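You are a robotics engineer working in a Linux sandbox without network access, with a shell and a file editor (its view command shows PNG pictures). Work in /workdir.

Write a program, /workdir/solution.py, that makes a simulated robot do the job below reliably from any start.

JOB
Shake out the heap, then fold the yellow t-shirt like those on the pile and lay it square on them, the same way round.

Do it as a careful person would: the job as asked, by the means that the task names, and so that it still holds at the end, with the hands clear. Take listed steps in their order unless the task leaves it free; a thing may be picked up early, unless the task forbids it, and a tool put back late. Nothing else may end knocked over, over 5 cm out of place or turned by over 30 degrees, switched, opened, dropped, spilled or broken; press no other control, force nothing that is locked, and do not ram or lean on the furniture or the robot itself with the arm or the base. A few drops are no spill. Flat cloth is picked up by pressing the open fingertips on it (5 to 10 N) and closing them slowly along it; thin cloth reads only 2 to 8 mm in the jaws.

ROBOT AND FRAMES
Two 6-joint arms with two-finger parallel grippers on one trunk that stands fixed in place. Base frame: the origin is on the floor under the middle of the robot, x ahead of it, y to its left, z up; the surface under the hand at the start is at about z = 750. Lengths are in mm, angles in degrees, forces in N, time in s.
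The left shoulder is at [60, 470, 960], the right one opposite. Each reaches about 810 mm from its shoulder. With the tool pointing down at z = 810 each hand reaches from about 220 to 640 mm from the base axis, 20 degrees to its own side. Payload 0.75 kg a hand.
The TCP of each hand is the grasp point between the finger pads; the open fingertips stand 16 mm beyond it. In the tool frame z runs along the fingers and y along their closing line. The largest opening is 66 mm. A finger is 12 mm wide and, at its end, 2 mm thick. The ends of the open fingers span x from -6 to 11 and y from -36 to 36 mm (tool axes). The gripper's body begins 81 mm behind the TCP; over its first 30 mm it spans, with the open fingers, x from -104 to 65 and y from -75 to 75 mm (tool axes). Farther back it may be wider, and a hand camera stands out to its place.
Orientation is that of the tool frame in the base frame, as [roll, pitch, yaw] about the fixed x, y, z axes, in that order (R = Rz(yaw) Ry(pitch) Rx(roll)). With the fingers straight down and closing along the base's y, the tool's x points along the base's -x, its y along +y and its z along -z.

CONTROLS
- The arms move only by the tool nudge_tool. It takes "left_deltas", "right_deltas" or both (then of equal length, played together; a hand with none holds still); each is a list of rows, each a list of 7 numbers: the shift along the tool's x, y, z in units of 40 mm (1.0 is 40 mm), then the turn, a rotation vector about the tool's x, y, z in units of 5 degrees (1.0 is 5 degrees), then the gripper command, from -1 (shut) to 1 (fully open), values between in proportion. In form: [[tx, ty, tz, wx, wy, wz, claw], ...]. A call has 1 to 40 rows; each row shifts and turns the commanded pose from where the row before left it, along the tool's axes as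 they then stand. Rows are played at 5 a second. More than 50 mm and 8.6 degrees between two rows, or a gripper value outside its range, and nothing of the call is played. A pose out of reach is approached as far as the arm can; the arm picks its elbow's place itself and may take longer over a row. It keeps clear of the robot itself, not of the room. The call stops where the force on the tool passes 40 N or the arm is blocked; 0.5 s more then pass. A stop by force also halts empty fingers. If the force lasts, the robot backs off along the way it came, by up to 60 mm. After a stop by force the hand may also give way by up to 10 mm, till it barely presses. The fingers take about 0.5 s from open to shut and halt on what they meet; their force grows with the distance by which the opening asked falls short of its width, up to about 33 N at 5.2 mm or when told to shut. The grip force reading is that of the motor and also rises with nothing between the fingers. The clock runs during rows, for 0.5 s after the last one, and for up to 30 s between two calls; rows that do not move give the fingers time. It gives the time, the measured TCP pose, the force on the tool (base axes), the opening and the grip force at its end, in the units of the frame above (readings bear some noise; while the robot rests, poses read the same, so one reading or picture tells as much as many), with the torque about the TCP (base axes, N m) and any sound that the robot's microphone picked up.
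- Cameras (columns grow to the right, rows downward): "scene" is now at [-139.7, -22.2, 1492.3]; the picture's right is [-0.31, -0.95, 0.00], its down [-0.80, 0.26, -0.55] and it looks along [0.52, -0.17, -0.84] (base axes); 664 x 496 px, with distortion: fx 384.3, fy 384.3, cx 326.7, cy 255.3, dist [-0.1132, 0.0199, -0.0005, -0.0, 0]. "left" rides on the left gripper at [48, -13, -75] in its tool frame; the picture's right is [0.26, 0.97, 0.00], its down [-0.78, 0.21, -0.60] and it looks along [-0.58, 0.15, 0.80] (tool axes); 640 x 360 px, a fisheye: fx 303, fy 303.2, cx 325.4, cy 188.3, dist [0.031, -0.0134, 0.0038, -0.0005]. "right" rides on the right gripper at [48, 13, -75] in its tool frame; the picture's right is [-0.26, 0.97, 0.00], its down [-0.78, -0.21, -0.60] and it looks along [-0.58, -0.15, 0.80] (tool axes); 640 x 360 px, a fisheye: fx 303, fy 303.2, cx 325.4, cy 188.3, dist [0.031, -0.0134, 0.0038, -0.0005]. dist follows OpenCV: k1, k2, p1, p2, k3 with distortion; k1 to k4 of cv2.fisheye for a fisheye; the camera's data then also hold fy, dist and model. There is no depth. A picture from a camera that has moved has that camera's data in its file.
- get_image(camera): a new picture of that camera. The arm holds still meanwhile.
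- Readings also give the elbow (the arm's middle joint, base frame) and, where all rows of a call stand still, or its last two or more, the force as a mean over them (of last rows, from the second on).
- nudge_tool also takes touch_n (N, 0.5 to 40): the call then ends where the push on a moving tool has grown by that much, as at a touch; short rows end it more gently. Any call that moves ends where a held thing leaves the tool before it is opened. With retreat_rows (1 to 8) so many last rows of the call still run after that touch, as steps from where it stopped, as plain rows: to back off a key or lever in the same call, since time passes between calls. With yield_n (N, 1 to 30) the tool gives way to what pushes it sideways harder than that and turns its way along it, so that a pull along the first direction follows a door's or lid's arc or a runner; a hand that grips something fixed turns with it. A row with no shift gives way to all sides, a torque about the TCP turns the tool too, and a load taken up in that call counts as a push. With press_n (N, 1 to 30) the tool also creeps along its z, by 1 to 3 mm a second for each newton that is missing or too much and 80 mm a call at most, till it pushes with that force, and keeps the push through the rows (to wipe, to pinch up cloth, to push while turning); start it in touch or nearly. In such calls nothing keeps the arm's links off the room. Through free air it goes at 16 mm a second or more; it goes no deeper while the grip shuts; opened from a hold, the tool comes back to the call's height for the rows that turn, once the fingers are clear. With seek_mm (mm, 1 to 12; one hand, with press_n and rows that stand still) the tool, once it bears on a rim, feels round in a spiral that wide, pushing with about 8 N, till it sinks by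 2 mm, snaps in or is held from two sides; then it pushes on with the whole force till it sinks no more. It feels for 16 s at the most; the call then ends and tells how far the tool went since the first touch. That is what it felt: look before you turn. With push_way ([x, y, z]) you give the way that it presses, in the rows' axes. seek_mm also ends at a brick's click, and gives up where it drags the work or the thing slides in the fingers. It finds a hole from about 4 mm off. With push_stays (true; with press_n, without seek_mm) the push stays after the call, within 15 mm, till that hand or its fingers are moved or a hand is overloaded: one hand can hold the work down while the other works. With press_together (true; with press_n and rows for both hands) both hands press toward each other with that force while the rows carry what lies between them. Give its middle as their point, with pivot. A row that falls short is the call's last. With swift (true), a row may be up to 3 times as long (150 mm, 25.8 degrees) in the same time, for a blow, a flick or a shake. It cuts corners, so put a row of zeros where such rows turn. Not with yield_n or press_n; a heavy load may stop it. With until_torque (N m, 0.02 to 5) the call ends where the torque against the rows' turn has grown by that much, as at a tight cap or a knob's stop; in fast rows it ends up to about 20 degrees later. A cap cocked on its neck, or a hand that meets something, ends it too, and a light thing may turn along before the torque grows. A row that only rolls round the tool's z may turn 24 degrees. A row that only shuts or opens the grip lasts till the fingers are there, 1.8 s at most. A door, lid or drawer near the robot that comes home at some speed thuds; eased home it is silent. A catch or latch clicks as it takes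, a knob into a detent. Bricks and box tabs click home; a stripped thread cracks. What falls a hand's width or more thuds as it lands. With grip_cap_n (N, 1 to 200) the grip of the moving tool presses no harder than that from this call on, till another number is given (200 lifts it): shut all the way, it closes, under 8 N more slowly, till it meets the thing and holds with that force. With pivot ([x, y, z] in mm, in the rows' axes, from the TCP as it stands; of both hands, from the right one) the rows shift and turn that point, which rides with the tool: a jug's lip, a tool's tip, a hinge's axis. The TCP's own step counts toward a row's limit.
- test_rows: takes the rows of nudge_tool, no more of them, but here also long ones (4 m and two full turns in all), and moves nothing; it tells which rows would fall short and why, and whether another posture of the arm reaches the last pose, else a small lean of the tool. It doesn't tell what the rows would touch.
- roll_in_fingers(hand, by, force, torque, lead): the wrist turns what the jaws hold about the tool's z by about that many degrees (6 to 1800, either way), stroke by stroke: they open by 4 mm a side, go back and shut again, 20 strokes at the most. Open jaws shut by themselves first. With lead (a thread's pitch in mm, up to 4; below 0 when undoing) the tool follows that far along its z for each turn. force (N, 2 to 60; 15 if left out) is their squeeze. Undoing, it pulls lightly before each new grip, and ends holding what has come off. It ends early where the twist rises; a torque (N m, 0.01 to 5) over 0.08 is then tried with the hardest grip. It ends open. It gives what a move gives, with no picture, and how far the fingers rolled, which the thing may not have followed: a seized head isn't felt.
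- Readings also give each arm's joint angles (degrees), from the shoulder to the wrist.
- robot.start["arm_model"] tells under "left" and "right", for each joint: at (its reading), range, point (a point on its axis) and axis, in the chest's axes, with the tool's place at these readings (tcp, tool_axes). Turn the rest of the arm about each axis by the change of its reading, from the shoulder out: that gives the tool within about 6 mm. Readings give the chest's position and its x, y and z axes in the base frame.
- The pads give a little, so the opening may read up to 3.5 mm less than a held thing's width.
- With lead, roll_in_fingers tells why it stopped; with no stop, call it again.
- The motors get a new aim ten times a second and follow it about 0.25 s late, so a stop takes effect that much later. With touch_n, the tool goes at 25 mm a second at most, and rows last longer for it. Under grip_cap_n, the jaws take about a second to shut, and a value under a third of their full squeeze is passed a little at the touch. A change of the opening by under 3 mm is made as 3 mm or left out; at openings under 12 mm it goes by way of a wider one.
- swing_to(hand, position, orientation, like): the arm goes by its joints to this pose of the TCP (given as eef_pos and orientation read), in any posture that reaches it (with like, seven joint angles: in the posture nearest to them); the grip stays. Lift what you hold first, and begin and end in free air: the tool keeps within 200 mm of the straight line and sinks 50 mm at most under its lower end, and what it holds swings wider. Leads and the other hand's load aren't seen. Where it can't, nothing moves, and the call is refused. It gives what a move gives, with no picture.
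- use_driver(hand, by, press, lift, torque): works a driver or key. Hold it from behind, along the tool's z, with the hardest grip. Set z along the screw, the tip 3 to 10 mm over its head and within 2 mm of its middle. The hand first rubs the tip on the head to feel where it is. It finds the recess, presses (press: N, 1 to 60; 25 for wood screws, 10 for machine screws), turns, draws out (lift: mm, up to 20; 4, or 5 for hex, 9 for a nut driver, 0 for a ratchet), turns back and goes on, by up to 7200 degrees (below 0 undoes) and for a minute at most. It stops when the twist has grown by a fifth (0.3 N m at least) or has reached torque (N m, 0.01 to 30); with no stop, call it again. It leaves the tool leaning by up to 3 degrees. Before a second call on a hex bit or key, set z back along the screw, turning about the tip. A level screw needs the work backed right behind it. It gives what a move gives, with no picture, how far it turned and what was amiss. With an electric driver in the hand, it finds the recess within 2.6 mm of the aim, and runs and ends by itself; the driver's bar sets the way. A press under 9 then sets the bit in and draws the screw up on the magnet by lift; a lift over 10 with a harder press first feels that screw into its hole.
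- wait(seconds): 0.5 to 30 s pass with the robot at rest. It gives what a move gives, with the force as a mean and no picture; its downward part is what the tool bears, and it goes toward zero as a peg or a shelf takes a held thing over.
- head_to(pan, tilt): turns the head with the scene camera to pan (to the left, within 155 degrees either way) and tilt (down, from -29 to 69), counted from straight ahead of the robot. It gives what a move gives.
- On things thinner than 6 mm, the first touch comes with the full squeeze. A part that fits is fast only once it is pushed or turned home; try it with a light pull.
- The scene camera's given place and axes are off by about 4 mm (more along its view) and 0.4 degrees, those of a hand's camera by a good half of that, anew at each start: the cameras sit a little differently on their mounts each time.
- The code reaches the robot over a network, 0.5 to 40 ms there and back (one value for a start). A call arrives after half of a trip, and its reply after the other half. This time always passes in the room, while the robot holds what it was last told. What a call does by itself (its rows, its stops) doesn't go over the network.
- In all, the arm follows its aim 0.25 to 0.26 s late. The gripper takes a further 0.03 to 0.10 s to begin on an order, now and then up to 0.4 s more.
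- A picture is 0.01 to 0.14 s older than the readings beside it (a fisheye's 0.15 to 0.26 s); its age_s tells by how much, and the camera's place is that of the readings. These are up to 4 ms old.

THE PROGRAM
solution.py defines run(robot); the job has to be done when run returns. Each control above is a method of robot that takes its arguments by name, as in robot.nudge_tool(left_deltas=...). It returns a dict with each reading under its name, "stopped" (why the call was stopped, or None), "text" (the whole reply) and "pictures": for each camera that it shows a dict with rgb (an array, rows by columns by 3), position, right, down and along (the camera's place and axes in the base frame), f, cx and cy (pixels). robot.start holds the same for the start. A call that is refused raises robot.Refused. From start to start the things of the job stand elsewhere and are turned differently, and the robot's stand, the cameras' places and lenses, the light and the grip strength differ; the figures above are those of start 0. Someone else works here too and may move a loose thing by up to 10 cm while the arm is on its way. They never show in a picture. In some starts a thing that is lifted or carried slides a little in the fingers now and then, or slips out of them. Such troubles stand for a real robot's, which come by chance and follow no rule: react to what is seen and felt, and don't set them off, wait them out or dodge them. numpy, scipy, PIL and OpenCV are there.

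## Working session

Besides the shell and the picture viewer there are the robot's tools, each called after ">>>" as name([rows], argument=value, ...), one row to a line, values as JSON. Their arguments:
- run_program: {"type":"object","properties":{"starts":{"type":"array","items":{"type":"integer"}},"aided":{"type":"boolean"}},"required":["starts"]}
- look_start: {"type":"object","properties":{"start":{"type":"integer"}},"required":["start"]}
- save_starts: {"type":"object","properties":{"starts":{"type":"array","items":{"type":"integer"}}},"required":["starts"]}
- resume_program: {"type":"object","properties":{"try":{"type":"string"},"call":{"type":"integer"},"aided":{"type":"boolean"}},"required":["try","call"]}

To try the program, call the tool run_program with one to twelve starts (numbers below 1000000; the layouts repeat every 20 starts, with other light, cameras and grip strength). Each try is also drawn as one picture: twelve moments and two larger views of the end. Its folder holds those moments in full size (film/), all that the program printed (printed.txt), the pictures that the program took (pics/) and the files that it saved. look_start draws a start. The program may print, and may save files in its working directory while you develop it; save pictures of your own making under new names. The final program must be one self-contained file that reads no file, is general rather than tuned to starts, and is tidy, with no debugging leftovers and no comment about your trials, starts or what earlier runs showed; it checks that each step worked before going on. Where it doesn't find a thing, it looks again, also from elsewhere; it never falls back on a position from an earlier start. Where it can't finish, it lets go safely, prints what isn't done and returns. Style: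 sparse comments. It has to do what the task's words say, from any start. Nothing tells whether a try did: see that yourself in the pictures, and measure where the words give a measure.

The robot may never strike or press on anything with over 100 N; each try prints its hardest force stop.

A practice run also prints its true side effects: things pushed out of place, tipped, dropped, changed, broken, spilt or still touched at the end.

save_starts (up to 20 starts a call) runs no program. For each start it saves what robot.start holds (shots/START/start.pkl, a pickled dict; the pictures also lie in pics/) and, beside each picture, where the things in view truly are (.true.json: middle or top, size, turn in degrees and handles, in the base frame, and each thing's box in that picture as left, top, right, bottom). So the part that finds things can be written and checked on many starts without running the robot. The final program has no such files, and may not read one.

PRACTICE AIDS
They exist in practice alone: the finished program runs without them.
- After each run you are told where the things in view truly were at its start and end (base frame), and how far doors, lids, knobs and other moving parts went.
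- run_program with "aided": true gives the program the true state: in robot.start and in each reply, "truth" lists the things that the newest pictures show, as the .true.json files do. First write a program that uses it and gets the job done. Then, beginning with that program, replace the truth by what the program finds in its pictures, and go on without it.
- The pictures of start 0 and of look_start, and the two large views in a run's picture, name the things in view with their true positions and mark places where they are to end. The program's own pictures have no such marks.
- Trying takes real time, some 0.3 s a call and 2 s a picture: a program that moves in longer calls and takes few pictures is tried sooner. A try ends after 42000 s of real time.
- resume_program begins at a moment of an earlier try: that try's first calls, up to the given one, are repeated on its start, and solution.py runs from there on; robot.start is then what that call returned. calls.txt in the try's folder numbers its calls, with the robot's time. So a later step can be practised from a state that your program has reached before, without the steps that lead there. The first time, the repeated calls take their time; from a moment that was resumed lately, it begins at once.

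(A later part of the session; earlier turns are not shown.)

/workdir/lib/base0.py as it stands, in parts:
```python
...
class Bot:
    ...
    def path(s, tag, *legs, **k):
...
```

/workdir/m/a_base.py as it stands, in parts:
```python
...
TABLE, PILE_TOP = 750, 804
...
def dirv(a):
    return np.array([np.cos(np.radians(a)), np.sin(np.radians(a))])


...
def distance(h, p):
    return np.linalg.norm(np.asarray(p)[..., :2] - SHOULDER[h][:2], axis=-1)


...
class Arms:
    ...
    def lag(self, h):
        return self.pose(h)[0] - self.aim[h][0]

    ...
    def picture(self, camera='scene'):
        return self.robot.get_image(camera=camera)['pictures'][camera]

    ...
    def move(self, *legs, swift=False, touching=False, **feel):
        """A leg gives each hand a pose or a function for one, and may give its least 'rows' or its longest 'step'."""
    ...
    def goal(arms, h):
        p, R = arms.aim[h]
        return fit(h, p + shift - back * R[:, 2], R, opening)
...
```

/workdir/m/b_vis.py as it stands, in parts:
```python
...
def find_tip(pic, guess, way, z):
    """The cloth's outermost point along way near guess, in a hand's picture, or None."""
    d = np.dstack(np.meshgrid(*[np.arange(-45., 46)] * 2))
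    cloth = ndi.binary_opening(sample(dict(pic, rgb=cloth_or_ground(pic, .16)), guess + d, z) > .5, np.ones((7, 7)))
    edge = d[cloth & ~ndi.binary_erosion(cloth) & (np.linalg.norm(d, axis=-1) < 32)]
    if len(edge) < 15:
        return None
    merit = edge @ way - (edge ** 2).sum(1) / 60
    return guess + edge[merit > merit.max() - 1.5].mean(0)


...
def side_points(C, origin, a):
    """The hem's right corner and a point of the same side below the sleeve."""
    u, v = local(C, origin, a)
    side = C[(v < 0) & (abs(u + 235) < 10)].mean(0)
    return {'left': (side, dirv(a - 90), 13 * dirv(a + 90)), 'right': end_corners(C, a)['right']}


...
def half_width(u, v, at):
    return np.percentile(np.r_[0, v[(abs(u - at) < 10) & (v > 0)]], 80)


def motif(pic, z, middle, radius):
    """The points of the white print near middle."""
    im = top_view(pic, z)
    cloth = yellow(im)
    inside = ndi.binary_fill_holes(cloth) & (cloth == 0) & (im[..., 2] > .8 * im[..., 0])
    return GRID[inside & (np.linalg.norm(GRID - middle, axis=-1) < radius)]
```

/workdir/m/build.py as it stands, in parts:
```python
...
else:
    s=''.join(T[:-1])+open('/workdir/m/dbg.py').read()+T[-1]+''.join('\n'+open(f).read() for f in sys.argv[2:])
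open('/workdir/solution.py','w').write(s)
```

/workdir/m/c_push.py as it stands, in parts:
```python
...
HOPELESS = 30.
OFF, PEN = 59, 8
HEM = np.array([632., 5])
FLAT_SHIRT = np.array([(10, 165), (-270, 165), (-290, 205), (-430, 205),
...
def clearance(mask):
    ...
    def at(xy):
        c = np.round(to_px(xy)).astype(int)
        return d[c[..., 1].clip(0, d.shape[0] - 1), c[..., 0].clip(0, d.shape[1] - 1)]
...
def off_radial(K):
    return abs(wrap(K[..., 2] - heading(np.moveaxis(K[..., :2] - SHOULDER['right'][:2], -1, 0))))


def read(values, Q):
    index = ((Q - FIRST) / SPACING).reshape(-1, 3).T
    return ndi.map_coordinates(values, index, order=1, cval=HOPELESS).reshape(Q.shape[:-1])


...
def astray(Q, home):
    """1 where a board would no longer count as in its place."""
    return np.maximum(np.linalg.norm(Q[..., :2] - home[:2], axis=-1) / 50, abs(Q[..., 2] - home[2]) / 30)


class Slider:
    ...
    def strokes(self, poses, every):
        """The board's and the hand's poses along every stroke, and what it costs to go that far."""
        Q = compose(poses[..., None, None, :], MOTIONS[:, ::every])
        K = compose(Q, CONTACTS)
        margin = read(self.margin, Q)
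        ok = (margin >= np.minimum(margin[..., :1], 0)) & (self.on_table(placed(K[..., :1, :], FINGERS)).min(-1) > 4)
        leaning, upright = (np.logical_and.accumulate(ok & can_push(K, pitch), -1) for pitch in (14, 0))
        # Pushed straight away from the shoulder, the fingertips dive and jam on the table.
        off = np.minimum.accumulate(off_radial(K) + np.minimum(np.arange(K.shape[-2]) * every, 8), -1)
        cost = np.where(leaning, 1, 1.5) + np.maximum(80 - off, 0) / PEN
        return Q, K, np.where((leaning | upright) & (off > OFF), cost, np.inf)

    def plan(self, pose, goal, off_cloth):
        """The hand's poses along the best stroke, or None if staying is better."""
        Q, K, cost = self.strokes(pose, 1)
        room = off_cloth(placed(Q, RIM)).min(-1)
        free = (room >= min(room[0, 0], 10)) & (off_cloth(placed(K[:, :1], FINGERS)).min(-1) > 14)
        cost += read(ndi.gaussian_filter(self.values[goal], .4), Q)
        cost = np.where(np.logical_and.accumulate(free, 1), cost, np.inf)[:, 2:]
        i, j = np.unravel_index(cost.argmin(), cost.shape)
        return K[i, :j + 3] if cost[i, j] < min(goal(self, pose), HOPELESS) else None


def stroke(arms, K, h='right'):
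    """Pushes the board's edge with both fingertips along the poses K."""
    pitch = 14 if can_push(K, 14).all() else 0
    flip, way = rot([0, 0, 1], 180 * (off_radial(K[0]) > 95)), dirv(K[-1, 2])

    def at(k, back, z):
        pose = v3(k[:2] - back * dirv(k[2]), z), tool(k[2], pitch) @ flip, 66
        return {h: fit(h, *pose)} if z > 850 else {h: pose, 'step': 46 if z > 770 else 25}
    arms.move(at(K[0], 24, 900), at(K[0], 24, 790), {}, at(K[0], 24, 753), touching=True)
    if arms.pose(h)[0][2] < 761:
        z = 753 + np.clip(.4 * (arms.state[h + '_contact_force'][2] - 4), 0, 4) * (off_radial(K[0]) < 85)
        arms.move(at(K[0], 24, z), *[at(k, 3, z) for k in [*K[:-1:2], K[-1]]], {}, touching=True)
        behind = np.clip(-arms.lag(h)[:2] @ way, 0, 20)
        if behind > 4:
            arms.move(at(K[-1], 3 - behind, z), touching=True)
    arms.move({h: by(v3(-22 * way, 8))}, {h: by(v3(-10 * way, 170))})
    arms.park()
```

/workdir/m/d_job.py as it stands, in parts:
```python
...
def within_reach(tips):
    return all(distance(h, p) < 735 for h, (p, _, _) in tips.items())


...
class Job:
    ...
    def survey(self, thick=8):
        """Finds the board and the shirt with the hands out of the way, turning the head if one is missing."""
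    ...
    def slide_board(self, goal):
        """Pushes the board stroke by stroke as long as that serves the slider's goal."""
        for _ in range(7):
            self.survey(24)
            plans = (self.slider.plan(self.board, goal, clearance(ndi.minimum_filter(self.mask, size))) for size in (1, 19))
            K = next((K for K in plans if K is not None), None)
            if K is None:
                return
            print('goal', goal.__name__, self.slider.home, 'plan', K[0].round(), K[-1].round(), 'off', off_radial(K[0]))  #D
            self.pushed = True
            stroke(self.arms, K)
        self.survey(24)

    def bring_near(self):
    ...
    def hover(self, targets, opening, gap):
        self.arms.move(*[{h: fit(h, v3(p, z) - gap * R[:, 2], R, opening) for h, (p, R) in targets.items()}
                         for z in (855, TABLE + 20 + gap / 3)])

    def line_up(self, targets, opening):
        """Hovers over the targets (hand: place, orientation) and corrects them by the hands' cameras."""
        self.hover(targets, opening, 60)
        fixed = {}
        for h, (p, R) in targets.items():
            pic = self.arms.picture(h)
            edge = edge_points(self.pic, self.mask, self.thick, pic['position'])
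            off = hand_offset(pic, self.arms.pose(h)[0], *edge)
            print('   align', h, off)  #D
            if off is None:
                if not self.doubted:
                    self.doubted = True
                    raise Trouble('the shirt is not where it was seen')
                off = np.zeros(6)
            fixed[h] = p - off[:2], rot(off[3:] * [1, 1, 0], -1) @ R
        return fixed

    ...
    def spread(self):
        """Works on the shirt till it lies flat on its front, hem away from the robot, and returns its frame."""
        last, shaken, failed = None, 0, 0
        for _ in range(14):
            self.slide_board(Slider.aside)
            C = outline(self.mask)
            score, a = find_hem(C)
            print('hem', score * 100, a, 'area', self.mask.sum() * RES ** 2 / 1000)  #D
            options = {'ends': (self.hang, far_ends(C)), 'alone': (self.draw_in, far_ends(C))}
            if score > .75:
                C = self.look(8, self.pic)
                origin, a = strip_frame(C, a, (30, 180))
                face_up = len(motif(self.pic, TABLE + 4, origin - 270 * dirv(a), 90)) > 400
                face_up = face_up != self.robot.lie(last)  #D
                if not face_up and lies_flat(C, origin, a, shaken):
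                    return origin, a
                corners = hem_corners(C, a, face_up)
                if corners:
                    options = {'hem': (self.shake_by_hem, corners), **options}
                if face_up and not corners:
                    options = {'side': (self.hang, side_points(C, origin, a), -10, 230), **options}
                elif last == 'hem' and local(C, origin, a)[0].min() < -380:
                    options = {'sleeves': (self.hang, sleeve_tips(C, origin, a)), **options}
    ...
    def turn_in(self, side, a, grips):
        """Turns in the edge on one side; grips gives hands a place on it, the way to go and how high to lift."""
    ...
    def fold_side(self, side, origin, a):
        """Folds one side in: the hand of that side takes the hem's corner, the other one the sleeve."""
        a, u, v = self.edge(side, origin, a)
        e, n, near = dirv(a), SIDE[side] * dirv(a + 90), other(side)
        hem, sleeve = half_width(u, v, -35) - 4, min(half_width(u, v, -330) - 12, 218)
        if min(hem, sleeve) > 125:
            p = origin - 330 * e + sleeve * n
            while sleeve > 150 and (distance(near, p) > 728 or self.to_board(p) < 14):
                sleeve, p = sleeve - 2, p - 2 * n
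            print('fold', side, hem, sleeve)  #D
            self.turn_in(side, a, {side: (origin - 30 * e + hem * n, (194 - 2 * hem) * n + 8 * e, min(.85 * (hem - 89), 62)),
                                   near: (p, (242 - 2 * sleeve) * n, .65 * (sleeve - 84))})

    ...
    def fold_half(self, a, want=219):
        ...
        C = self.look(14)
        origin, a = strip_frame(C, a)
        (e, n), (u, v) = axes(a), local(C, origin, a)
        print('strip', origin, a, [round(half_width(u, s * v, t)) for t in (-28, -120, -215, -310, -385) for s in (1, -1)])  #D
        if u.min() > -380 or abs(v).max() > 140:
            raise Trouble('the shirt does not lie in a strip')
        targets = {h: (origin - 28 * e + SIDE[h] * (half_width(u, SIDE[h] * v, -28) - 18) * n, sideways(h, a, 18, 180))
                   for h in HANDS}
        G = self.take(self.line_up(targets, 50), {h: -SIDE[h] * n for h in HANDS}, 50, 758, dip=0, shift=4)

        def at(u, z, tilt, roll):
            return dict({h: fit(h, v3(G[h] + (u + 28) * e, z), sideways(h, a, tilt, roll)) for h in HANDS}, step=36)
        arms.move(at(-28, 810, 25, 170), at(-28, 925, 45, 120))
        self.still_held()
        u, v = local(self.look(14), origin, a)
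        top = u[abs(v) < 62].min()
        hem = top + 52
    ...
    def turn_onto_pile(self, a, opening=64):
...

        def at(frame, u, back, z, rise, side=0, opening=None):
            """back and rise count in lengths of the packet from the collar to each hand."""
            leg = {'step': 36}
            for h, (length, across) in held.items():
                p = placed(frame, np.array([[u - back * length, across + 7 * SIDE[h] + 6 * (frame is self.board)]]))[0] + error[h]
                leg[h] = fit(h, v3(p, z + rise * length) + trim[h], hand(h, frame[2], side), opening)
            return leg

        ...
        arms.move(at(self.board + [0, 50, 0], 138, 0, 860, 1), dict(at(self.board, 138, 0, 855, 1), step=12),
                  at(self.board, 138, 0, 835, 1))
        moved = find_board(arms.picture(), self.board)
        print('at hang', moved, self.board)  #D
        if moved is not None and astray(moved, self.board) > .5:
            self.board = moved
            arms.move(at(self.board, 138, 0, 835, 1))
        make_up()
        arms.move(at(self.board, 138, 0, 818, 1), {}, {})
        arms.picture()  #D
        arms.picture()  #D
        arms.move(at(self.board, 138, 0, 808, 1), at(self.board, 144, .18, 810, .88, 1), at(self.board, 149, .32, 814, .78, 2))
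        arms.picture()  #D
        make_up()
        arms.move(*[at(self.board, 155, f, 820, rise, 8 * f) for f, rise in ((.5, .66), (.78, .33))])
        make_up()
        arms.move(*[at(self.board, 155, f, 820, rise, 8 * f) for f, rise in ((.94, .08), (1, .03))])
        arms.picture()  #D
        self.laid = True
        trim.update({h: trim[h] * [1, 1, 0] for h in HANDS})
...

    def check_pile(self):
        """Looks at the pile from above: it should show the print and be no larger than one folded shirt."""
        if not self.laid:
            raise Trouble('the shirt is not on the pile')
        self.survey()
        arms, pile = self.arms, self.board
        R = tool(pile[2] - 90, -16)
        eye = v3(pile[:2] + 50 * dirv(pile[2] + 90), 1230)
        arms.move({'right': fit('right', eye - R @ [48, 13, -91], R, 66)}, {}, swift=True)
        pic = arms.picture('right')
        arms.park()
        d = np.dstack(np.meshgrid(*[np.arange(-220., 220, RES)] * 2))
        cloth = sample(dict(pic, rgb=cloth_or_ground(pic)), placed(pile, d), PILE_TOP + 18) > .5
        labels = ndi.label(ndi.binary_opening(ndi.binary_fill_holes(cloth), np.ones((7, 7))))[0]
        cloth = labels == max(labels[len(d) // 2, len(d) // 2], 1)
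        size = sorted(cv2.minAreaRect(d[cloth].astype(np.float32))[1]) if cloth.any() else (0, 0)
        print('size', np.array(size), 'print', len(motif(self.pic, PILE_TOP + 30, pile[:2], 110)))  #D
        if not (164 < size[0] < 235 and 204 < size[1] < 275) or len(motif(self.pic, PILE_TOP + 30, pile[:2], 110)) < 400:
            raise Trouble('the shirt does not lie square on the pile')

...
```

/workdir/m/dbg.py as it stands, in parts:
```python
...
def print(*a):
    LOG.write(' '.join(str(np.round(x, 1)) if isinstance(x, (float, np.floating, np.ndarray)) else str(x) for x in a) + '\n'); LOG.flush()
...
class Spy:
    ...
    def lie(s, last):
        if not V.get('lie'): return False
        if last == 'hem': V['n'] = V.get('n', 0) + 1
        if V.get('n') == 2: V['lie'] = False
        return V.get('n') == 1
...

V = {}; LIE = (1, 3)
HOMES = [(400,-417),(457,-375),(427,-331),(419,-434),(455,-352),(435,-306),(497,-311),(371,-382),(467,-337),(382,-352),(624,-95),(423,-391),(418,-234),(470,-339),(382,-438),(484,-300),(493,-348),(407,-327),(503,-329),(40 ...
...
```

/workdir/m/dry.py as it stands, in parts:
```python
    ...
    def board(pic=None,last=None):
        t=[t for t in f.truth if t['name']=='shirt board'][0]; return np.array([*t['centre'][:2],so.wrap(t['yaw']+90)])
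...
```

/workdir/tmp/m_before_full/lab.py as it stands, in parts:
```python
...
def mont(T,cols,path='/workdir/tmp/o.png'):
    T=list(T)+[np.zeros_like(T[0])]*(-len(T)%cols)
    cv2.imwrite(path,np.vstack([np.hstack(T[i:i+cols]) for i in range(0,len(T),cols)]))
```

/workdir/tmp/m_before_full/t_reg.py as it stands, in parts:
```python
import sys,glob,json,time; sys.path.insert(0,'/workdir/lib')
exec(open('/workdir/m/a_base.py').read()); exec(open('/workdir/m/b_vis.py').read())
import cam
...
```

```bash
cd /workdir; cat m/res.py; cat m/seq.py; cat m/all.py; cat m/dry.py; cat m/fake.py; cat m/t_plan.py; ls runs | tail -30
```

```text
"""python3 m/res.py RUN : the end state from above, in the pile's frame, with its outline and the 25 mm limit"""
import sys,re,ast; sys.path.insert(0,'/workdir/m')
from lab import *
from scipy.optimize import minimize
n=lib('a_base','b_vis','b2_board'); globals().update({k:n[k] for k in 'sample project placed ring axes local rot v3 dirv'.split()})
A=lambda s:np.array(re.findall(r'-?\d+\.?\d*(?:e[-+]\d+)?',s),float)
def register(pic,b):
    im=cv2.GaussianBlur(pic['rgb'].astype(np.float32),(0,0),.8); r,g,bl=im[...,0]+1,im[...,1],im[...,2]
    white=np.percentile(im[...,2],80)
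    tab=np.median(im[im[...,2]>=white],0); im=im/tab; r,g,bl=im[...,0]+1e-3,im[...,1],im[...,2]
    slate=((r>.17)&(r<.6)&(bl>.93*r)&(g>1.0*r)&(bl<1.12*g)).astype(np.float32); bare=(bl>.62).astype(np.float32); rim=((r>.5)&(bl<.8*r)&(bl>.55*r)).astype(np.float32)
    P=[np.column_stack([placed(b,ring(k,30)),np.full(120,762)]) for k in (11,3,-7)]
    def cam(x):
        R=rot(x[:3],1); return dict(pic,position=pic['position']+x[3:]*4,**{k:R@pic[k] for k in('right','down','along')})
    best=None
    for sig,starts in ((6,[np.array([i,j,0,0,0,0.]) for i in(-4,0,4) for j in(-4,0,4)]),(2,None),(1,None)):
        S,B,M=[cv2.GaussianBlur(m,(0,0),sig) for m in(slate,bare,rim)]
        def f(x):
            U=[project(cam(x),p)[:,::-1].T for p in P]; L=lambda m,k:n['ndi'].map_coordinates(m,U[k],order=1).mean()
            return -(L(S,0)-L(B,0)+.5*L(M,1)-L(S,2)+.5*L(B,2))+.0008*(x**2).sum()
        best=min((minimize(f,x,method='Powell',options=dict(xtol=.05,ftol=1e-3)) for x in starts or [best.x]),key=lambda r:r.fun)
    return cam(best.x)
T=[]
for d in sorted(sum([glob.glob(f'/workdir/runs/{r}'+('' if 'start' in r else '_start*')) for r in sys.argv[1:]],[]),key=lambda d:(d.split('/')[-1][:3],int(d.split('start')[-1]))):
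    L=open(d+'/log.txt').read()
    if 'END shirt board' not in L: continue
    E=[A(x) for x in re.findall(r'^END .*?(\[.*)',L,re.M)]; b=np.r_[E[-1][:2],E[-1][3]+90]; top=max(E,key=lambda e:e[2]); p=np.r_[top[:2],top[3]+90]
    pic=register(load(sorted(glob.glob(d+'/pics/*right.png'))[-1]),b)
    K=1.3; U,V=np.meshgrid(np.arange(165,-165,-1/K),np.arange(150,-150,-1/K),indexing='ij'); e,nn=axes(p[2])
    im=sample(pic,p[:2]+U[...,None]*e+V[...,None]*nn,822+(-U/115*8).clip(-8,8))[...,::-1].clip(0,255).astype(np.uint8).copy()
    px=lambda u,v:(int((150-v)*K),int((165-u)*K))
    for m,c in((0,(255,0,0)),(25,(0,0,255)),(-25,(0,0,255))): cv2.rectangle(im,px(114.5+m,94.5+m),px(-114.5-m,-94.5-m),c,1)
    t=re.findall(r'^    T (.*)',L,re.M)[-1]; a=A(t); own,neck,cor=a[:12].reshape(4,3),a[12:15],a[20:32].reshape(4,3)
    for q,c in [(neck,(255,0,0))]+[(q,(0,0,255)) for q in own]+[(q,(0,160,0)) for q in cor]: cv2.circle(im,px(*local(q[:2],p[:2],p[2])),3,c,-1)
    print(d.split('/')[-1],'neck',np.round(local(neck[:2],p[:2],p[2])),'centre',np.round(local(a[17:19],p[:2],p[2])),'top',a[16],'pile on board',np.round(local(p[:2],b[:2],b[2])),p[2]-b[2])
    v=re.findall(r'^variant.*',L,re.M); cv2.putText(im,d.split('/')[-1]+' '+re.sub(r"[{}' ]",'',v[0].split('{')[1] if v and '{' in v[0] else ''),(5,15),0,.45,(255,0,0),1)
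    T.append(im)
mont(T,4)
"""python3 m/seq.py RUN starts tags : top views of scene pictures with true marks"""
import sys,re,ast; sys.path.insert(0,'/workdir/m')
from lab import *
n=lib('a_base','b_vis')
def shots(run,s):
    d=f'/workdir/runs/{run}_start{s}'; L=open(d+'/log.txt').read().split('\n'); G=[]
    for i,l in enumerate(L):
        if re.match(r'#\d+ get_image',l):
            m=re.match(r'    T (\[\[.*\]\]) (\[.*?\])',L[i+1]); G.append((l.split()[2],m and (np.array(ast.literal_eval(m[1])),np.array(ast.literal_eval(m[2])))))
    F=sorted(glob.glob(d+'/pics/*.png')); F=F[len(F)-len(G):]
    return [(f,g,t) for f,(g,t) in zip(F,G)]
def view(f,t,z,x=(700,190),y=(270,-270),k=.8):
    U,V=np.meshgrid(np.arange(x[0],x[1],-1/k),np.arange(y[0],y[1],-1/k),indexing='ij')
    im=n['sample'](load(f),np.dstack([U,V]),z)[...,::-1].astype(np.uint8).copy()
    if t:
        for p,c in [(q,(0,0,255)) for q in t[0]]+[(t[1],(255,0,0))]:
            cv2.circle(im,(int((y[0]-p[1])*k),int((x[0]-p[0])*k)),3,c,-1)
    return im
if __name__=='__main__':
    run=sys.argv[1]; T=[]; specs=[a.split(':') for a in sys.argv[3:]]
    for s in sys.argv[2].split(','):
        S=shots(run,s)
        for tag,k,z,*w in specs:
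            m=[q for q in S if re.search(tag,q[1]) and q[1].endswith('.s')]
            w=int(w[0]) if w else 270
            im=view(m[int(k)][0],m[int(k)][2],int(z),y=(w,-w)) if -len(m)<=int(k)<len(m) else np.zeros((408,int(w*1.6),3),np.uint8)
            cv2.putText(im,s,(4,14),0,.5,(255,0,0),2); T.append(im)
    per=len(specs); rows=[np.hstack(T[i:i+per]) for i in range(0,len(T),per)]
    mont(rows,max(1,2100//rows[0].shape[1]))
"""python3 m/all.py RUN start tag [first count]: top views of every scene picture whose tag matches"""
import sys,re; sys.path.insert(0,'/workdir/m')
from seq import *
S=[q for q in shots(sys.argv[1],sys.argv[2]) if re.search(sys.argv[3],q[1]) and q[1].endswith('.s')]
a=int(sys.argv[4]) if len(sys.argv)>4 else 0; b=int(sys.argv[5]) if len(sys.argv)>5 else 18
T=[]
for i,q in list(enumerate(S))[a:a+b]:
    im=view(q[0],q[2],756,x=(760,190),y=(330,-330),k=.5); cv2.putText(im,f'{i} '+q[1].split('<')[-1][:-2],(4,14),0,.5,(255,0,0),1); T.append(im)
mont(T,6)
import sys,os,importlib.util; sys.path[:0]=['/workdir','/workdir/m']
os.chdir('/workdir/tmp')
sp=importlib.util.spec_from_file_location('fk','/workdir/m/fake.py'); fk=importlib.util.module_from_spec(sp); sp.loader.exec_module(fk)
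import solution as so, numpy as np, cv2, time
def place(q,o,a): return np.array(o)+q[:,:1]*so.dirv(a)+q[:,1:]*so.dirv(a+90)
def sym(L): return np.array(L+[(u,-v) for u,v in L[::-1]],float)
AFTER_A=sym([(0,157),(-170,157),(-190,230),(-270,230)])
FLAT=sym([(0,157),(-260,157),(-300,230),(-370,210),(-432,50)])
STRIP=sym([(0,69),(-412,92),(-428,50),(-415,1)])
PACK=sym([(-152,95),(-352,88),(-371,50),(-358,1)])
real=so.shirt_mask
for s in map(int,sys.argv[1:]):
    f=fk.Fake(s); st={'k':0}; rng=np.random.default_rng(s); A=rng.uniform(-4,4); O=so.HEM+rng.uniform(-10,10,2)+[6,0]
    def sm(pic,pile,z):
        if st['k']==0: return real(pic,st['b0'],z)
        q={1:place(AFTER_A,(520,80),rng.uniform(-1,1)-15),2:place(FLAT,O,A),3:place(STRIP,O,A),4:place(PACK,O,A)}[st['k']]
        m=np.zeros((len(so.XS),len(so.YS)),np.uint8); cv2.fillPoly(m,[so.to_px(q).astype(np.int32)],1); return m
    so.shirt_mask=sm; so.hand_offset=lambda *a:np.zeros(6); so.find_tip=lambda pic,g,w,z:g
    def board(pic=None,last=None):
        t=[t for t in f.truth if t['name']=='shirt board'][0]; return np.array([*t['centre'][:2],so.wrap(t['yaw']+90)])
    so.find_board=board; st['b0']=board()
    def stroke(arms,K,o=so.__dict__.setdefault('o_stroke',so.stroke)):
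        o(arms,K); b=board(); d=K[-1,2]-K[0,2]; c=K[-1,:2]+so.turned(b[:2]-K[0,:2],d)+rng.normal(0,7,2); d+=rng.normal(0,3)
        print('   stroke',st['k'],np.round(b),'->',np.round(c),round(b[2]+d),'left',round(so.stretch_of_left(np.r_[c,b[2]+d])))
        for t in f.truth[1:]: t['centre'][:2]=c; t['yaw']=b[2]+d-90
    so.stroke=stroke
    def stage(name,k):
        o=so.__dict__.setdefault('o_'+name,getattr(so.Job,name))
        def g(self,*a,**kw):
            if name=='fold_half': st['k']=3
            r=o(self,*a,**kw); st['k']=k; return r
        setattr(so.Job,name,g)
    for name,k in (("hang",1),("shake_by_hem",2),("fold_half",4)): stage(name,k)
    so.Job.stretch=lambda self,m,z,p,slack,span:(self.arms.move(so.pair(m,230 if span>300 else 152,z,p)),230 if span>300 else 152)[1]; so.table_mask=lambda p:((so.GRID[...,1]>-620)&(so.GRID[...,0]<900)).astype(np.uint8); so.Arms.width=lambda s,h:max(s.state[h+'_gripper_width'],7)
    t0=time.time(); so.run(f); print(s,'time',round(f.t),'cpu',round(time.time()-t0),[l.strip().split(', in ')[-1] for l in open('log.txt') if 'SHORT' in l or 'Not done' in l or 'again' in l or 'File' in l]); os.system('cp log.txt last.txt'); so.LOG.truncate(0); so.LOG.seek(0)
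import pickle, json, sys, numpy as np
sys.path.insert(0,'/workdir/lib')
import ik, fake as f0
from scipy.spatial.transform import Rotation as Rot
class Fake(f0.Fake):
    def swing_to(s, hand, position, orientation, like=None):
        s.p[hand]=np.array(position); s.R[hand]=Rot.from_euler('xyz',orientation,degrees=True).as_matrix()
        s.q[hand]=ik.ik(hand,np.array(like)[ik.J],s.p[hand],s.R[hand])[0]; s.t+=2
        return s.reply()
    def reply(s):
        r=f0.Fake.reply(s)
        for h in s.q: r[h+'_contact_force']=[0,0,max(0,3*(757-(s.p[h]+16*s.R[h][:,2])[2]))]
        return r
    def nudge_tool(s, **k):
        r=f0.Fake.nudge_tool(s, **k)
        for h in s.q:
            if s.q[h][4]<8 or abs(s.q[h][3])>140: s.w(h+' wrist',1,np.round(s.q[h]).tolist())
        if s.warn:
            f=sys._getframe(1); t=[]
            while f: t.append(f'{f.f_code.co_name}:{f.f_lineno}'); f=f.f_back
            w={k:v for k,v in s.warn.items() if 'low' not in k or 'pinch' not in str(t)}; s.warn={}
            if w: print('   ',[x for x in t if not x.startswith(('move','call','nudge'))][:3],w)
        return r
import sys,time; sys.path.insert(0,'/workdir/m')
from lab import *
n=lib('a_base','b_vis','b2_board','c_push'); globals().update({k:v for k,v in n.items() if not k.startswith('__')})
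H=[(400,-417,-9),(457,-375,25),(427,-331,-31),(419,-434,29),(455,-352,25),(435,-306,-3),(497,-311,-27),(371,-382,16),(467,-337,-3),(382,-352,-4),None,(423,-391,10),(418,-234,27),(470,-339,23),(382,-438,10),(484,-300,30),(493,-348,-14),(407,-327,3),(503,-329,-17),(401,-466,-1)]
HEM = np.array([632., 5])
FLAT_SHIRT = np.array([(10, 165), (-270, 165), (-290, 205), (-430, 205),(-430, -205), (-290, -205), (-270, -165), (10, -165)])
PACKET=np.array([(-110,95),(-370,95),(-370,-95),(-110,-95)])
n.update(eval('dict('+sys.argv[2]+')')); only=list(map(int,sys.argv[3:]))
table=clearance(1-((GRID[...,1]>-640)&(GRID[...,0]<900)&(GRID[...,0]>195)).astype(np.uint8))
flat,pack,none=clearance_of(HEM+FLAT_SHIRT),clearance_of(HEM+PACKET),clearance(np.zeros(GRID.shape[:2],np.uint8))
rng=np.random.default_rng(1); N=int(sys.argv[1])
for s,h in enumerate(H):
    if not h or only and s not in only: continue
    home=np.array(h,float); t=time.time()
    S=Slider(table_mask(load(sorted(glob.glob(f'/workdir/runs/*_start{s}/pics/00[1-4]_scene.png'))[-1])),home); dt=time.time()-t
    Vr=S.values[Slider.aside]
    R=[]
    for k in range(N):
        b=home.copy(); log=[]; cnt=[]; ends=[]
        for goal,cl in ((Slider.aside,none),(Slider.near,pack),(Slider.back,none)):
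            for c in range(8):
                K=S.plan(b+rng.normal(0,[2,2,.5]),goal,cl)
                if K is None: break
                d=K[-1,2]-K[0,2]; L=np.linalg.norm(K[-1,:2]-K[0,:2]); b=np.r_[K[-1,:2]+turned(b[:2]-K[0,:2],d)+rng.normal(0,5+L/60,2),b[2]+d+rng.normal(0,2.5)]
                log.append(f"[off {off_radial(K[0]):.0f} p{14*can_push(K,14).all()} -> {b.round().astype(int).tolist()}]")
            cnt.append(c); ends.append(b.copy()); log.append('|')
        R.append((sum(cnt),stretch_of_left(ends[1]),astray(b,home),flat(placed(ends[0],RIM)).min()))
        if k==0 or astray(b,home)>.9 or stretch_of_left(ends[1])>800: first=" ".join(log)
    R=np.array(R); print(s,h,f'dt {dt:.1f} V {read(Vr,home[None])[0]:.1f} strokes {R[:,0].mean():.1f} max {R[:,0].max():.0f} stretch {R[:,1].mean():.0f} max {R[:,1].max():.0f} bad {((R[:,2]>.9)|(R[:,1]>805)).mean():.2f} astray {R[:,2].mean():.2f} max {R[:,2].max():.2f} room {R[:,3].min():.0f}'+(' '+first if only else ''))
036_start2
036_start3
036_start4
036_start5
036_start7
036_start9
037_start100
037_start101
037_start102
037_start103
037_start105
037_start106
037_start108
037_start112
037_start114
037_start115
037_start116
037_start118
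038_start100
038_start101
038_start102
038_start104
038_start105
038_start106
038_start108
038_start113
038_start115
038_start116
038_start117
038_start118
```

```bash
cd /workdir; grep -nE "^(Not done|Trying|choice|flat|hem|fold |tuck|size|neat|   RETRY|SHORT|   align|   tip)" runs/037_start116/log.txt | head -60; echo; grep -nE "^(Not done|Trying|choice|flat|hem|fold |tuck|size|neat|   RETRY|SHORT|   align|   tip)" runs/037_start103/log.txt | head -100; cat m/lab.py
```

```text
39:hem 0 0 area 25.1
40:choice ends ['ends', 'alone']
45:   tip left [334.  143.9] [331.5 148.3]
47:   tip right [463.7 -34.6] [456.3 -47.6]
104:hem 93.9 -6 area 95.5
105:flat 96.2 300.3 -297.8 [551.   19.3] -3.6
106:choice hem ['hem', 'ends', 'alone']
111:   tip left [564.8 164.8] [555.2 164. ]
113:   tip right [ 527.2 -127.2] [ 517.6 -137. ]
162:hem 98.1 3 area 140.7
163:flat 142.2 315.8 -436.3 [654.9  17.3] 2.3
167:fold right 155.2 218
172:   align right [11.7  2.6  1.7  0.8 -4.1  2.8]
174:   align left [-0.8 -6.3  2.1 -1.9 -3.7 -0.8]
205:fold left 161.3 196.4
210:   align left [ 2.3  2.9  1.3 -2.4 -1.1 -1.9]
212:   align right [-0.9 12.4  1.9  2.1 -5.4  5.3]
254:   align left [ 2.   1.6  1.  -1.4 -1.  -1. ]
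256:   align right None
257:Trying again: the shirt is not where it was seen
285:   align left [ 2.6  0.9  0.8 -0.8 -1.  -0.7]
287:   align right [ 0.8  6.7  0.3  1.2 -0.2  0.5]
302:SHORT right 3 [636.7 -31.1 727.9]
334:neat 239.6 [[84, 84, 84, 85, 85, 85, 85, 85, 87, 88], [93, 92, 90, 89, 87, 87, 87, 89, 88, 88]]
447:   align left [1.9 2.2 0.3 0.6 1.1 0.6]
449:   align right [ 3.6 -3.1  0.3 -2.1  0.7  0. ]
534:size [198. 240.] print 2005

9:hem 0 0 area 26.2
10:choice ends ['ends', 'alone']
15:   tip left [354.1  61.6] [346.1  73.3]
17:   tip right [526.9 -76. ] [514.3 -74.8]
74:hem 93.7 -6 area 97.6
75:flat 98.4 302.5 -298.5 [545.4  14.2] -4.4
76:choice hem ['hem', 'ends', 'alone']
81:   tip left [560.8 154.9] [540.8 163.1]
83:   tip right [ 529.7 -132.9] [ 513.5 -121.7]
131:hem 97.9 3 area 143.3
132:choice side ['side', 'ends', 'alone']
137:   tip left [ 427.  -162.8] [ 435.3 -145.1]
139:   tip right [ 667.6 -139.6] None
140:Trying again: the shirt is not where it was seen
165:hem 98.0 3 area 143.4
166:choice side ['side', 'ends', 'alone']
171:   tip left [ 427.  -162.2] [ 433.1 -142.7]
173:   tip right [ 667.6 -139.2] [ 642.8 -125.8]
212:hem 91.2 -93 area 92.6
213:choice hem ['hem', 'ends', 'alone']
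218:   tip left [257.8 -59.9] [255.1 -54.2]
220:   tip right [546.8 -60.8] [530.5 -54.5]
275:hem 98.2 3 area 135.2
276:choice ends ['ends', 'alone']
281:   tip left [661.9 160. ] [644.  164.1]
283:   tip right [ 298.1 -191.9] [ 292.5 -189.2]
339:hem 62.8 57 area 72.0
340:choice third ['third', 'ends', 'alone']
345:   tip left [501.9 116. ] [489.6 123.5]
347:   tip right [ 304. -172.] [ 289.  -159.1]
390:hem 82.1 81 area 54.3
391:flat 54.5 92.9 -325.5 [462.4 310.9] 35.2
392:choice ends ['ends', 'alone']
397:   tip left [504. 284.] [494.5 289.5]
399:   tip right [264.1  22.3] [262.1  25.4]
441:hem 45.4 -180 area 43.1
442:choice third ['third', 'ends', 'alone']
447:   tip left [309.2 309.2] [301.7 311. ]
449:   tip right [222.1  10. ] [219.4  10.3]
491:hem 54.1 -165 area 50.4
492:choice ends ['ends', 'alone']
497:   tip left [268.  207.5] [266.9 214.9]
499:   tip right [ 416.  -172.3] [ 402.9 -164.9]
550:hem 48.1 -15 area 60.7
551:choice third ['third', 'ends', 'alone']
556:   tip left [457.8  68. ] [447.6  74. ]
558:   tip right [ 318.  -229.6] [ 313.9 -222.2]
598:hem 91.4 99 area 103.7
599:flat 104.7 269.1 -401.2 [397.8 323.4] 96.3
600:choice ends ['ends', 'alone']
605:   tip left [304.  295.7] [309.  306.3]
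607:   tip right [550.  -31.9] [539.9 -23.7]
649:hem 64.9 -27 area 77.8
650:choice third ['third', 'ends', 'alone']
655:   tip left [495.8  72. ] [482.7  82.9]
657:   tip right [ 280.  -191.6] [ 270.  -184.5]
698:hem 87.9 3 area 104.5
699:flat 105.3 211.0 -378.4 [590.9 144.8] 18.4
700:choice ends ['ends', 'alone']
705:   tip left [565.9 222. ] [555.1 221.5]
707:   tip right [ 280.  -101.2] [278.5 -97.1]
726:   RETRY ['left']
743:   RETRY ['left']
760:   RETRY ['left']
763:Trying again: the fingers caught no cloth
788:Not done: the shirt would not lie flat
806:Not done: the shirt is not on the pile
import sys,json,glob,cv2,pickle,numpy as np
def lib(*parts):
    ns={}; exec(''.join(open(f'/workdir/m/{p}.py').read() for p in parts),ns); return ns
def load(f):
    d=json.load(open(f[:-4]+'.json')); d={k:(np.array(v) if isinstance(v,list) else v) for k,v in d.items()}
    d['rgb']=cv2.imread(f)[...,::-1].copy(); return d
def truth(s,name):
    T=json.load(open(glob.glob(f'/workdir/shots/{s}/pics/*scene*.true.json')[0]))
    T=T if isinstance(T,list) else T['things']
    t=[t for t in T if t['name']==name]
    return max(t,key=lambda t:t['centre'][2]) if t else None
def mont(T,cols,path='/workdir/tmp/o.png'):
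    T=list(T)+[np.zeros_like(T[0])]*(-len(T)%cols)
    cv2.imwrite(path,np.vstack([np.hstack(T[i:i+cols]) for i in range(0,len(T),cols)]))
```

```bash
cd /workdir; sed -n 246,258p runs/037_start116/log.txt; sed -n 132,141p runs/037_start103/log.txt; cat > m/shot.py <<'E'
"""python3 m/shot.py RUN start line... : raw pictures taken at these log lines"""
import sys,re; sys.path.insert(0,'/workdir/m')
from lab import *
def files(run,s):
    d=f'/workdir/runs/{run}_start{s}'; L=open(d+'/log.txt').read().split('\n')
    G=[i+1 for i,l in enumerate(L) if re.match(r'#\d+ get_image',l)]
    F=sorted(glob.glob(d+'/pics/*.png')); return dict(zip(G,F[len(F)-len(G):]))
if __name__=='__main__':
    T=[]
    for a in sys.argv[1:]:
        run,s,ln=a.split(':'); F=files(run,s); f=F[max(k for k in F if k<=int(ln))]; print(f)
        im=cv2.imread(f); o=np.zeros((496,664,3),np.uint8); o[:im.shape[0],:im.shape[1]]=im; cv2.putText(o,a,(4,490),0,.5,(0,0,255),1); T.append(o)
    mont(T,min(3,len(T)))
E
python3 m/shot.py 037:116:250 037:116:254 037:116:256 037:103:139 037:103:173 037:103:131
```

```text
measure 0.3 [91, 60, 91, 74, 86, 85, 79, 90, 78, 94, 75, 99]
#86 get_image look<fold_half<twice.s dt 1 01:47 clock None stop None
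    T [[649, 30, 767], [647, 13, 773], [333, -16, 770], [317, 74, 771]] [239.0, 3.0, 752.0] 0.5 786.0 | c [433.0, 16.0, 758.0] [[260, -81, 768], [664, -38, 756], [652, 105, 759], [241, 88, 754]]
strip [666.   36.5] 4.8 [74, 73, 80, 80, 85, 85, 84, 84, 87, 86]
#87 nudge_tool hover<line_up<fold_half dt 10 01:47 clock 114.2 stop None
    l [630, 110, 847] lag [-1, 1, 0] F [-11, 6, 1] w 49.4 q [18, 64, 26]
    r [644, -39, 853] lag [0, 0, 6] F [-3, -2, 3] w 49.0 q [14, 44, 17]
#88 get_image line_up<fold_half<twice.l dt 1 01:47 clock None stop None
   align left [ 2.   1.6  1.  -1.4 -1.  -1. ]
#89 get_image line_up<fold_half<twice.r dt 2 01:47 clock None stop None
   align right None
Trying again: the shirt is not where it was seen
Traceback (most recent call last):
choice side ['side', 'ends', 'alone']
#45 nudge_tool hover<take_tips<hang dt 11 01:37 clock 58.0 stop None
    l [419, -136, 802] lag [0, 0, 6] F [-2, 3, 2] w 48.7 q [0, 27, 0]
    r [649, -136, 801] lag [1, 1, 2] F [-3, -2, 2] w 49.0 q [0, 48, 0]
#46 get_image take_tips<hang<spread.l dt 2 01:37 clock None stop None
   tip left [ 427.  -162.8] [ 435.3 -145.1]
#47 get_image take_tips<hang<spread.r dt 2 01:37 clock None stop None
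   tip right [ 667.6 -139.6] None
Trying again: the shirt is not where it was seen
Traceback (most recent call last):
/workdir/runs/037_start116/pics/102_scene.png
/workdir/runs/037_start116/pics/104_left.png
/workdir/runs/037_start116/pics/105_right.png
/workdir/runs/037_start103/pics/055_right.png
/workdir/runs/037_start103/pics/064_right.png
/workdir/runs/037_start103/pics/052_scene.png
```

View /workdir/tmp/o.png

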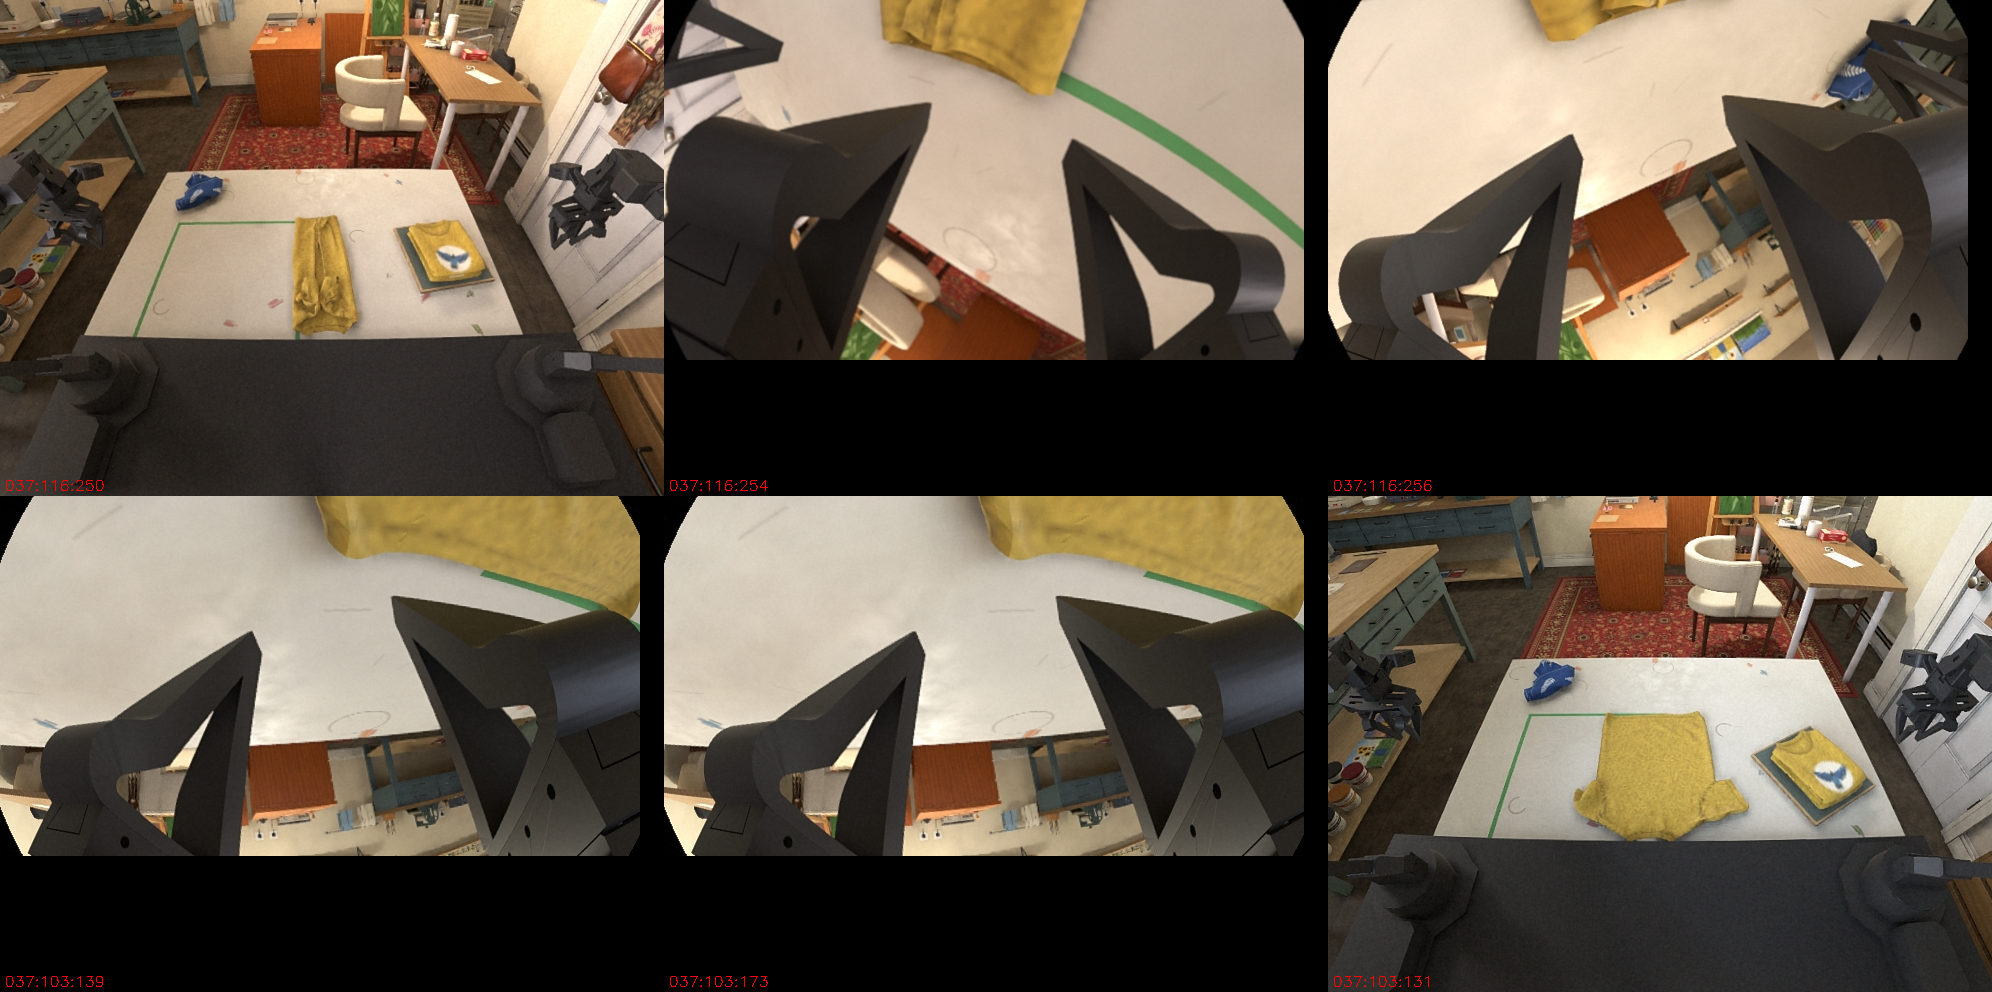

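```bash
cd /workdir; ls runs/037_start100; cat runs/037_start100/printed.txt | head; ls runs/037_start100/film; python3 - <<'E'
import re
def sub(f,a,b,c=1):
    s=open(f).read(); assert s.count(a)>=1,(f,a); open(f,'w').write(s.replace(a,b) if c==0 else s.replace(a,b,c))
f='m/c_push.py'
sub(f,"OFF, PEN = 59, 8\n","")
sub(f,"np.maximum(80 - off, 0) / PEN","np.maximum(80 - off, 0) / 5")
sub(f,"(off > OFF)","(off > 73)")
sub(f,'''    def plan(self, pose, goal, off_cloth):
        """The hand's poses along the best stroke, or None if staying is better."""''','''    def plan(self, pose, goal, off_cloth, least_gain, failed):
        """The hand's poses along the best stroke that begins unlike the failed ones, or None if staying is as good."""''')
sub(f,"""        cost += read(ndi""","""        for k in failed:
            free &= np.linalg.norm(K[:, :1, :2] - k[:2], axis=-1) > 30
        cost += read(ndi""")
sub(f,"if cost[i, j] < min(goal(self, pose), HOPELESS) else None","if cost[i, j] < min(goal(self, pose) - least_gain, HOPELESS) else None")
sub(f,"""        arms.move(at(K[0], 24, z), *[at(k, 3, z) for k in [*K[:-1:2], K[-1]]], {}, touching=True)
        behind = np.clip(-arms.lag(h)[:2] @ way, 0, 20)
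        if behind > 4:
            arms.move(at(K[-1], 3 - behind, z), touching=True)""","""        back = 3 + np.clip((off_radial(K[-1]) - 110) / 5, 0, 8)
        arms.move(at(K[0], 24, z), *[at(k, back, z) for k in [*K[:-1:2], K[-1]]], {}, touching=True)
        behind = np.clip(-arms.lag(h)[:2] @ way, 0, 20)
        if behind > 4:
            arms.move(at(K[-1], back - behind, z), touching=True)""")
f='m/d_job.py'
sub(f,'''        for _ in range(7):
            self.survey(24)
            plans = (self.slider.plan(self.board, goal, clearance(ndi.minimum_filter(self.mask, size))) for size in (1, 19))
''','''        failed = []
        self.survey(24)
        for count in range(8):
            plans = (self.slider.plan(self.board, goal, clearance(ndi.minimum_filter(self.mask, size)), .3 * count, failed)
                     for size in (1, 19))
''')
sub(f,'''            self.pushed = True
            stroke(self.arms, K)
        self.survey(24)
''','''            before, self.pushed = self.board, True
            stroke(self.arms, K)
            self.survey(24)
            failed = failed + [K[0]] if astray(self.board, before) < .15 else []
''')
sub(f,"return all(distance(h, p) < 735 for h, (p, _, _) in tips.items())","return all(distance(h, p + offset) < 730 for h, (p, _, offset) in tips.items())")
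sub(f,'''    def line_up(self, targets, opening):
        """Hovers over the targets (hand: place, orientation) and corrects them by the hands' cameras."""
        self.hover(targets, opening, 60)''','''    def line_up(self, targets, opening, aside=0):
        """Hovers over the targets (hand: place, orientation) and corrects them by the hands' cameras."""
        self.hover({h: (p + aside, R) for h, (p, R) in targets.items()}, opening, 60)''')
sub(f,"self.line_up(targets, 50)","self.line_up(targets, 50, -25 * e)")
sub(f,"if score > .75:","if score > (.4 if last == 'hem' and abs(a) < 15 else .75):")
sub(f,"face_up = len(motif(self.pic, TABLE + 4, origin - 270 * dirv(a), 90)) > 400\n                face_up = face_up != self.robot.lie(last)  #D\n",
      "face_up = last == 'side' or len(motif(self.pic, TABLE + 4, origin - 270 * dirv(a), 90)) > 400\n                face_up = face_up or self.robot.lie(last)  #D\n")
sub(f,'''            print('fold', side, hem, sleeve)  #D
            self.turn_in(side, a, {side: (origin - 30 * e + hem * n, (194 - 2 * hem) * n + 8 * e, min(.85 * (hem - 89), 62)),
                                   near: (p, (242 - 2 * sleeve) * n, .65 * (sleeve - 84))})''','''            width = hem + 4 + half_width(u, -v, -35)
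            way = 121 if width > 275 else np.clip(2 * (width - 182), 108, 135)
            print('fold', side, hem, sleeve, width, way)  #D
            self.turn_in(side, a, {side: (origin - 30 * e + hem * n, 8 * e - way * n, .48 * way),
                                   near: (p, (248 - 2 * sleeve) * n, .65 * (sleeve - 84))})''')
s=open(f).read()
a=s.index("        def at(frame, u, back"); b=s.index("    def check_pile")
t=s[a:b]
t=t.replace("6 * (frame is self.board)","2 * (frame is self.board)")
t=re.sub(r"at\((self\.board(?: \+ \[0, 50, 0\])?), (\d+),",lambda m:f"at({m[1]}, {int(m[2])-6},",t)
t=t.replace("818, 1), {}, {})\n        arms.picture()  #D\n        arms.picture()  #D\n","818, 1), {}, {})\n        arms.picture()  #D\n")
s=s[:a]+t+s[b:]; open(f,'w').write(s); print(t)
f='m/b_vis.py'
sub(f,"np.arange(-45., 46)","np.arange(-55., 56)")
sub(f,"axis=-1) < 32)]","axis=-1) < 42)]")
sub(f,"13 * dirv(a + 90))","22 * dirv(a + 90))")
sub('m/dbg.py',"LIE = (1, 3)","LIE = ()")
E
grep -n "S.plan" m/t_plan.py
```

```text
calls.txt
film
film.png
log.txt
pics
printed.txt
solution.py
00_0s.png
01_20s.png
02_39s.png
03_56s.png
04_78s.png
05_90s.png
06_102s.png
07_110s.png
08_129s.png
09_142s.png
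10_159s.png
11_167s.png
        def at(frame, u, back, z, rise, side=0, opening=None):
            """back and rise count in lengths of the packet from the collar to each hand."""
            leg = {'step': 36}
            for h, (length, across) in held.items():
                p = placed(frame, np.array([[u - back * length, across + 7 * SIDE[h] + 2 * (frame is self.board)]]))[0] + error[h]
                leg[h] = fit(h, v3(p, z + rise * length) + trim[h], hand(h, frame[2], side), opening)
            return leg

        def make_up():
            self.still_held()
            n = v3(dirv(self.board[2] + 90))
            squeeze = (arms.lag('left') - arms.lag('right')) @ n / 2
            trim.update({h: SIDE[h] * squeeze * n - arms.lag(h) for h in HANDS})
        table = np.r_[neck - 8 * e, a]
        arms.move(*[at(table, 0, f - 1, z, rise) for f, z, rise in ((.02, 800, 0), (.25, 765, .65), (.6, 775, 1), (.6, 850, 1))])
        self.still_held()
        arms.move(at(self.board + [0, 50, 0], 132, 0, 860, 1), dict(at(self.board, 132, 0, 855, 1), step=12),
                  at(self.board, 132, 0, 835, 1))
        moved = find_board(arms.picture(), self.board)
        print('at hang', moved, self.board)  #D
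        if moved is not None and astray(moved, self.board) > .5:
            self.board = moved
            arms.move(at(self.board, 132, 0, 835, 1))
        make_up()
        arms.move(at(self.board, 132, 0, 818, 1), {}, {})
        arms.picture()  #D
        arms.move(at(self.board, 132, 0, 808, 1), at(self.board, 138, .18, 810, .88, 1), at(self.board, 143, .32, 814, .78, 2))
        arms.picture()  #D
        make_up()
        arms.move(*[at(self.board, 149, f, 820, rise, 8 * f) for f, rise in ((.5, .66), (.78, .33))])
        make_up()
        arms.move(*[at(self.board, 149, f, 820, rise, 8 * f) for f, rise in ((.94, .08), (1, .03))])
        arms.picture()  #D
        self.laid = True
        trim.update({h: trim[h] * [1, 1, 0] for h in HANDS})
        arms.move(dict(at(self.board, 121, 1, 838, 0, 0, opening), rows=4), at(self.board, 119, 1, 850, 0),
                  dict(at(self.board, 74, 1, 850, 0), step=16), at(self.board, 74, 1, 940, 0))
        arms.park()


22:                K=S.plan(b+rng.normal(0,[2,2,.5]),goal,cl)
```

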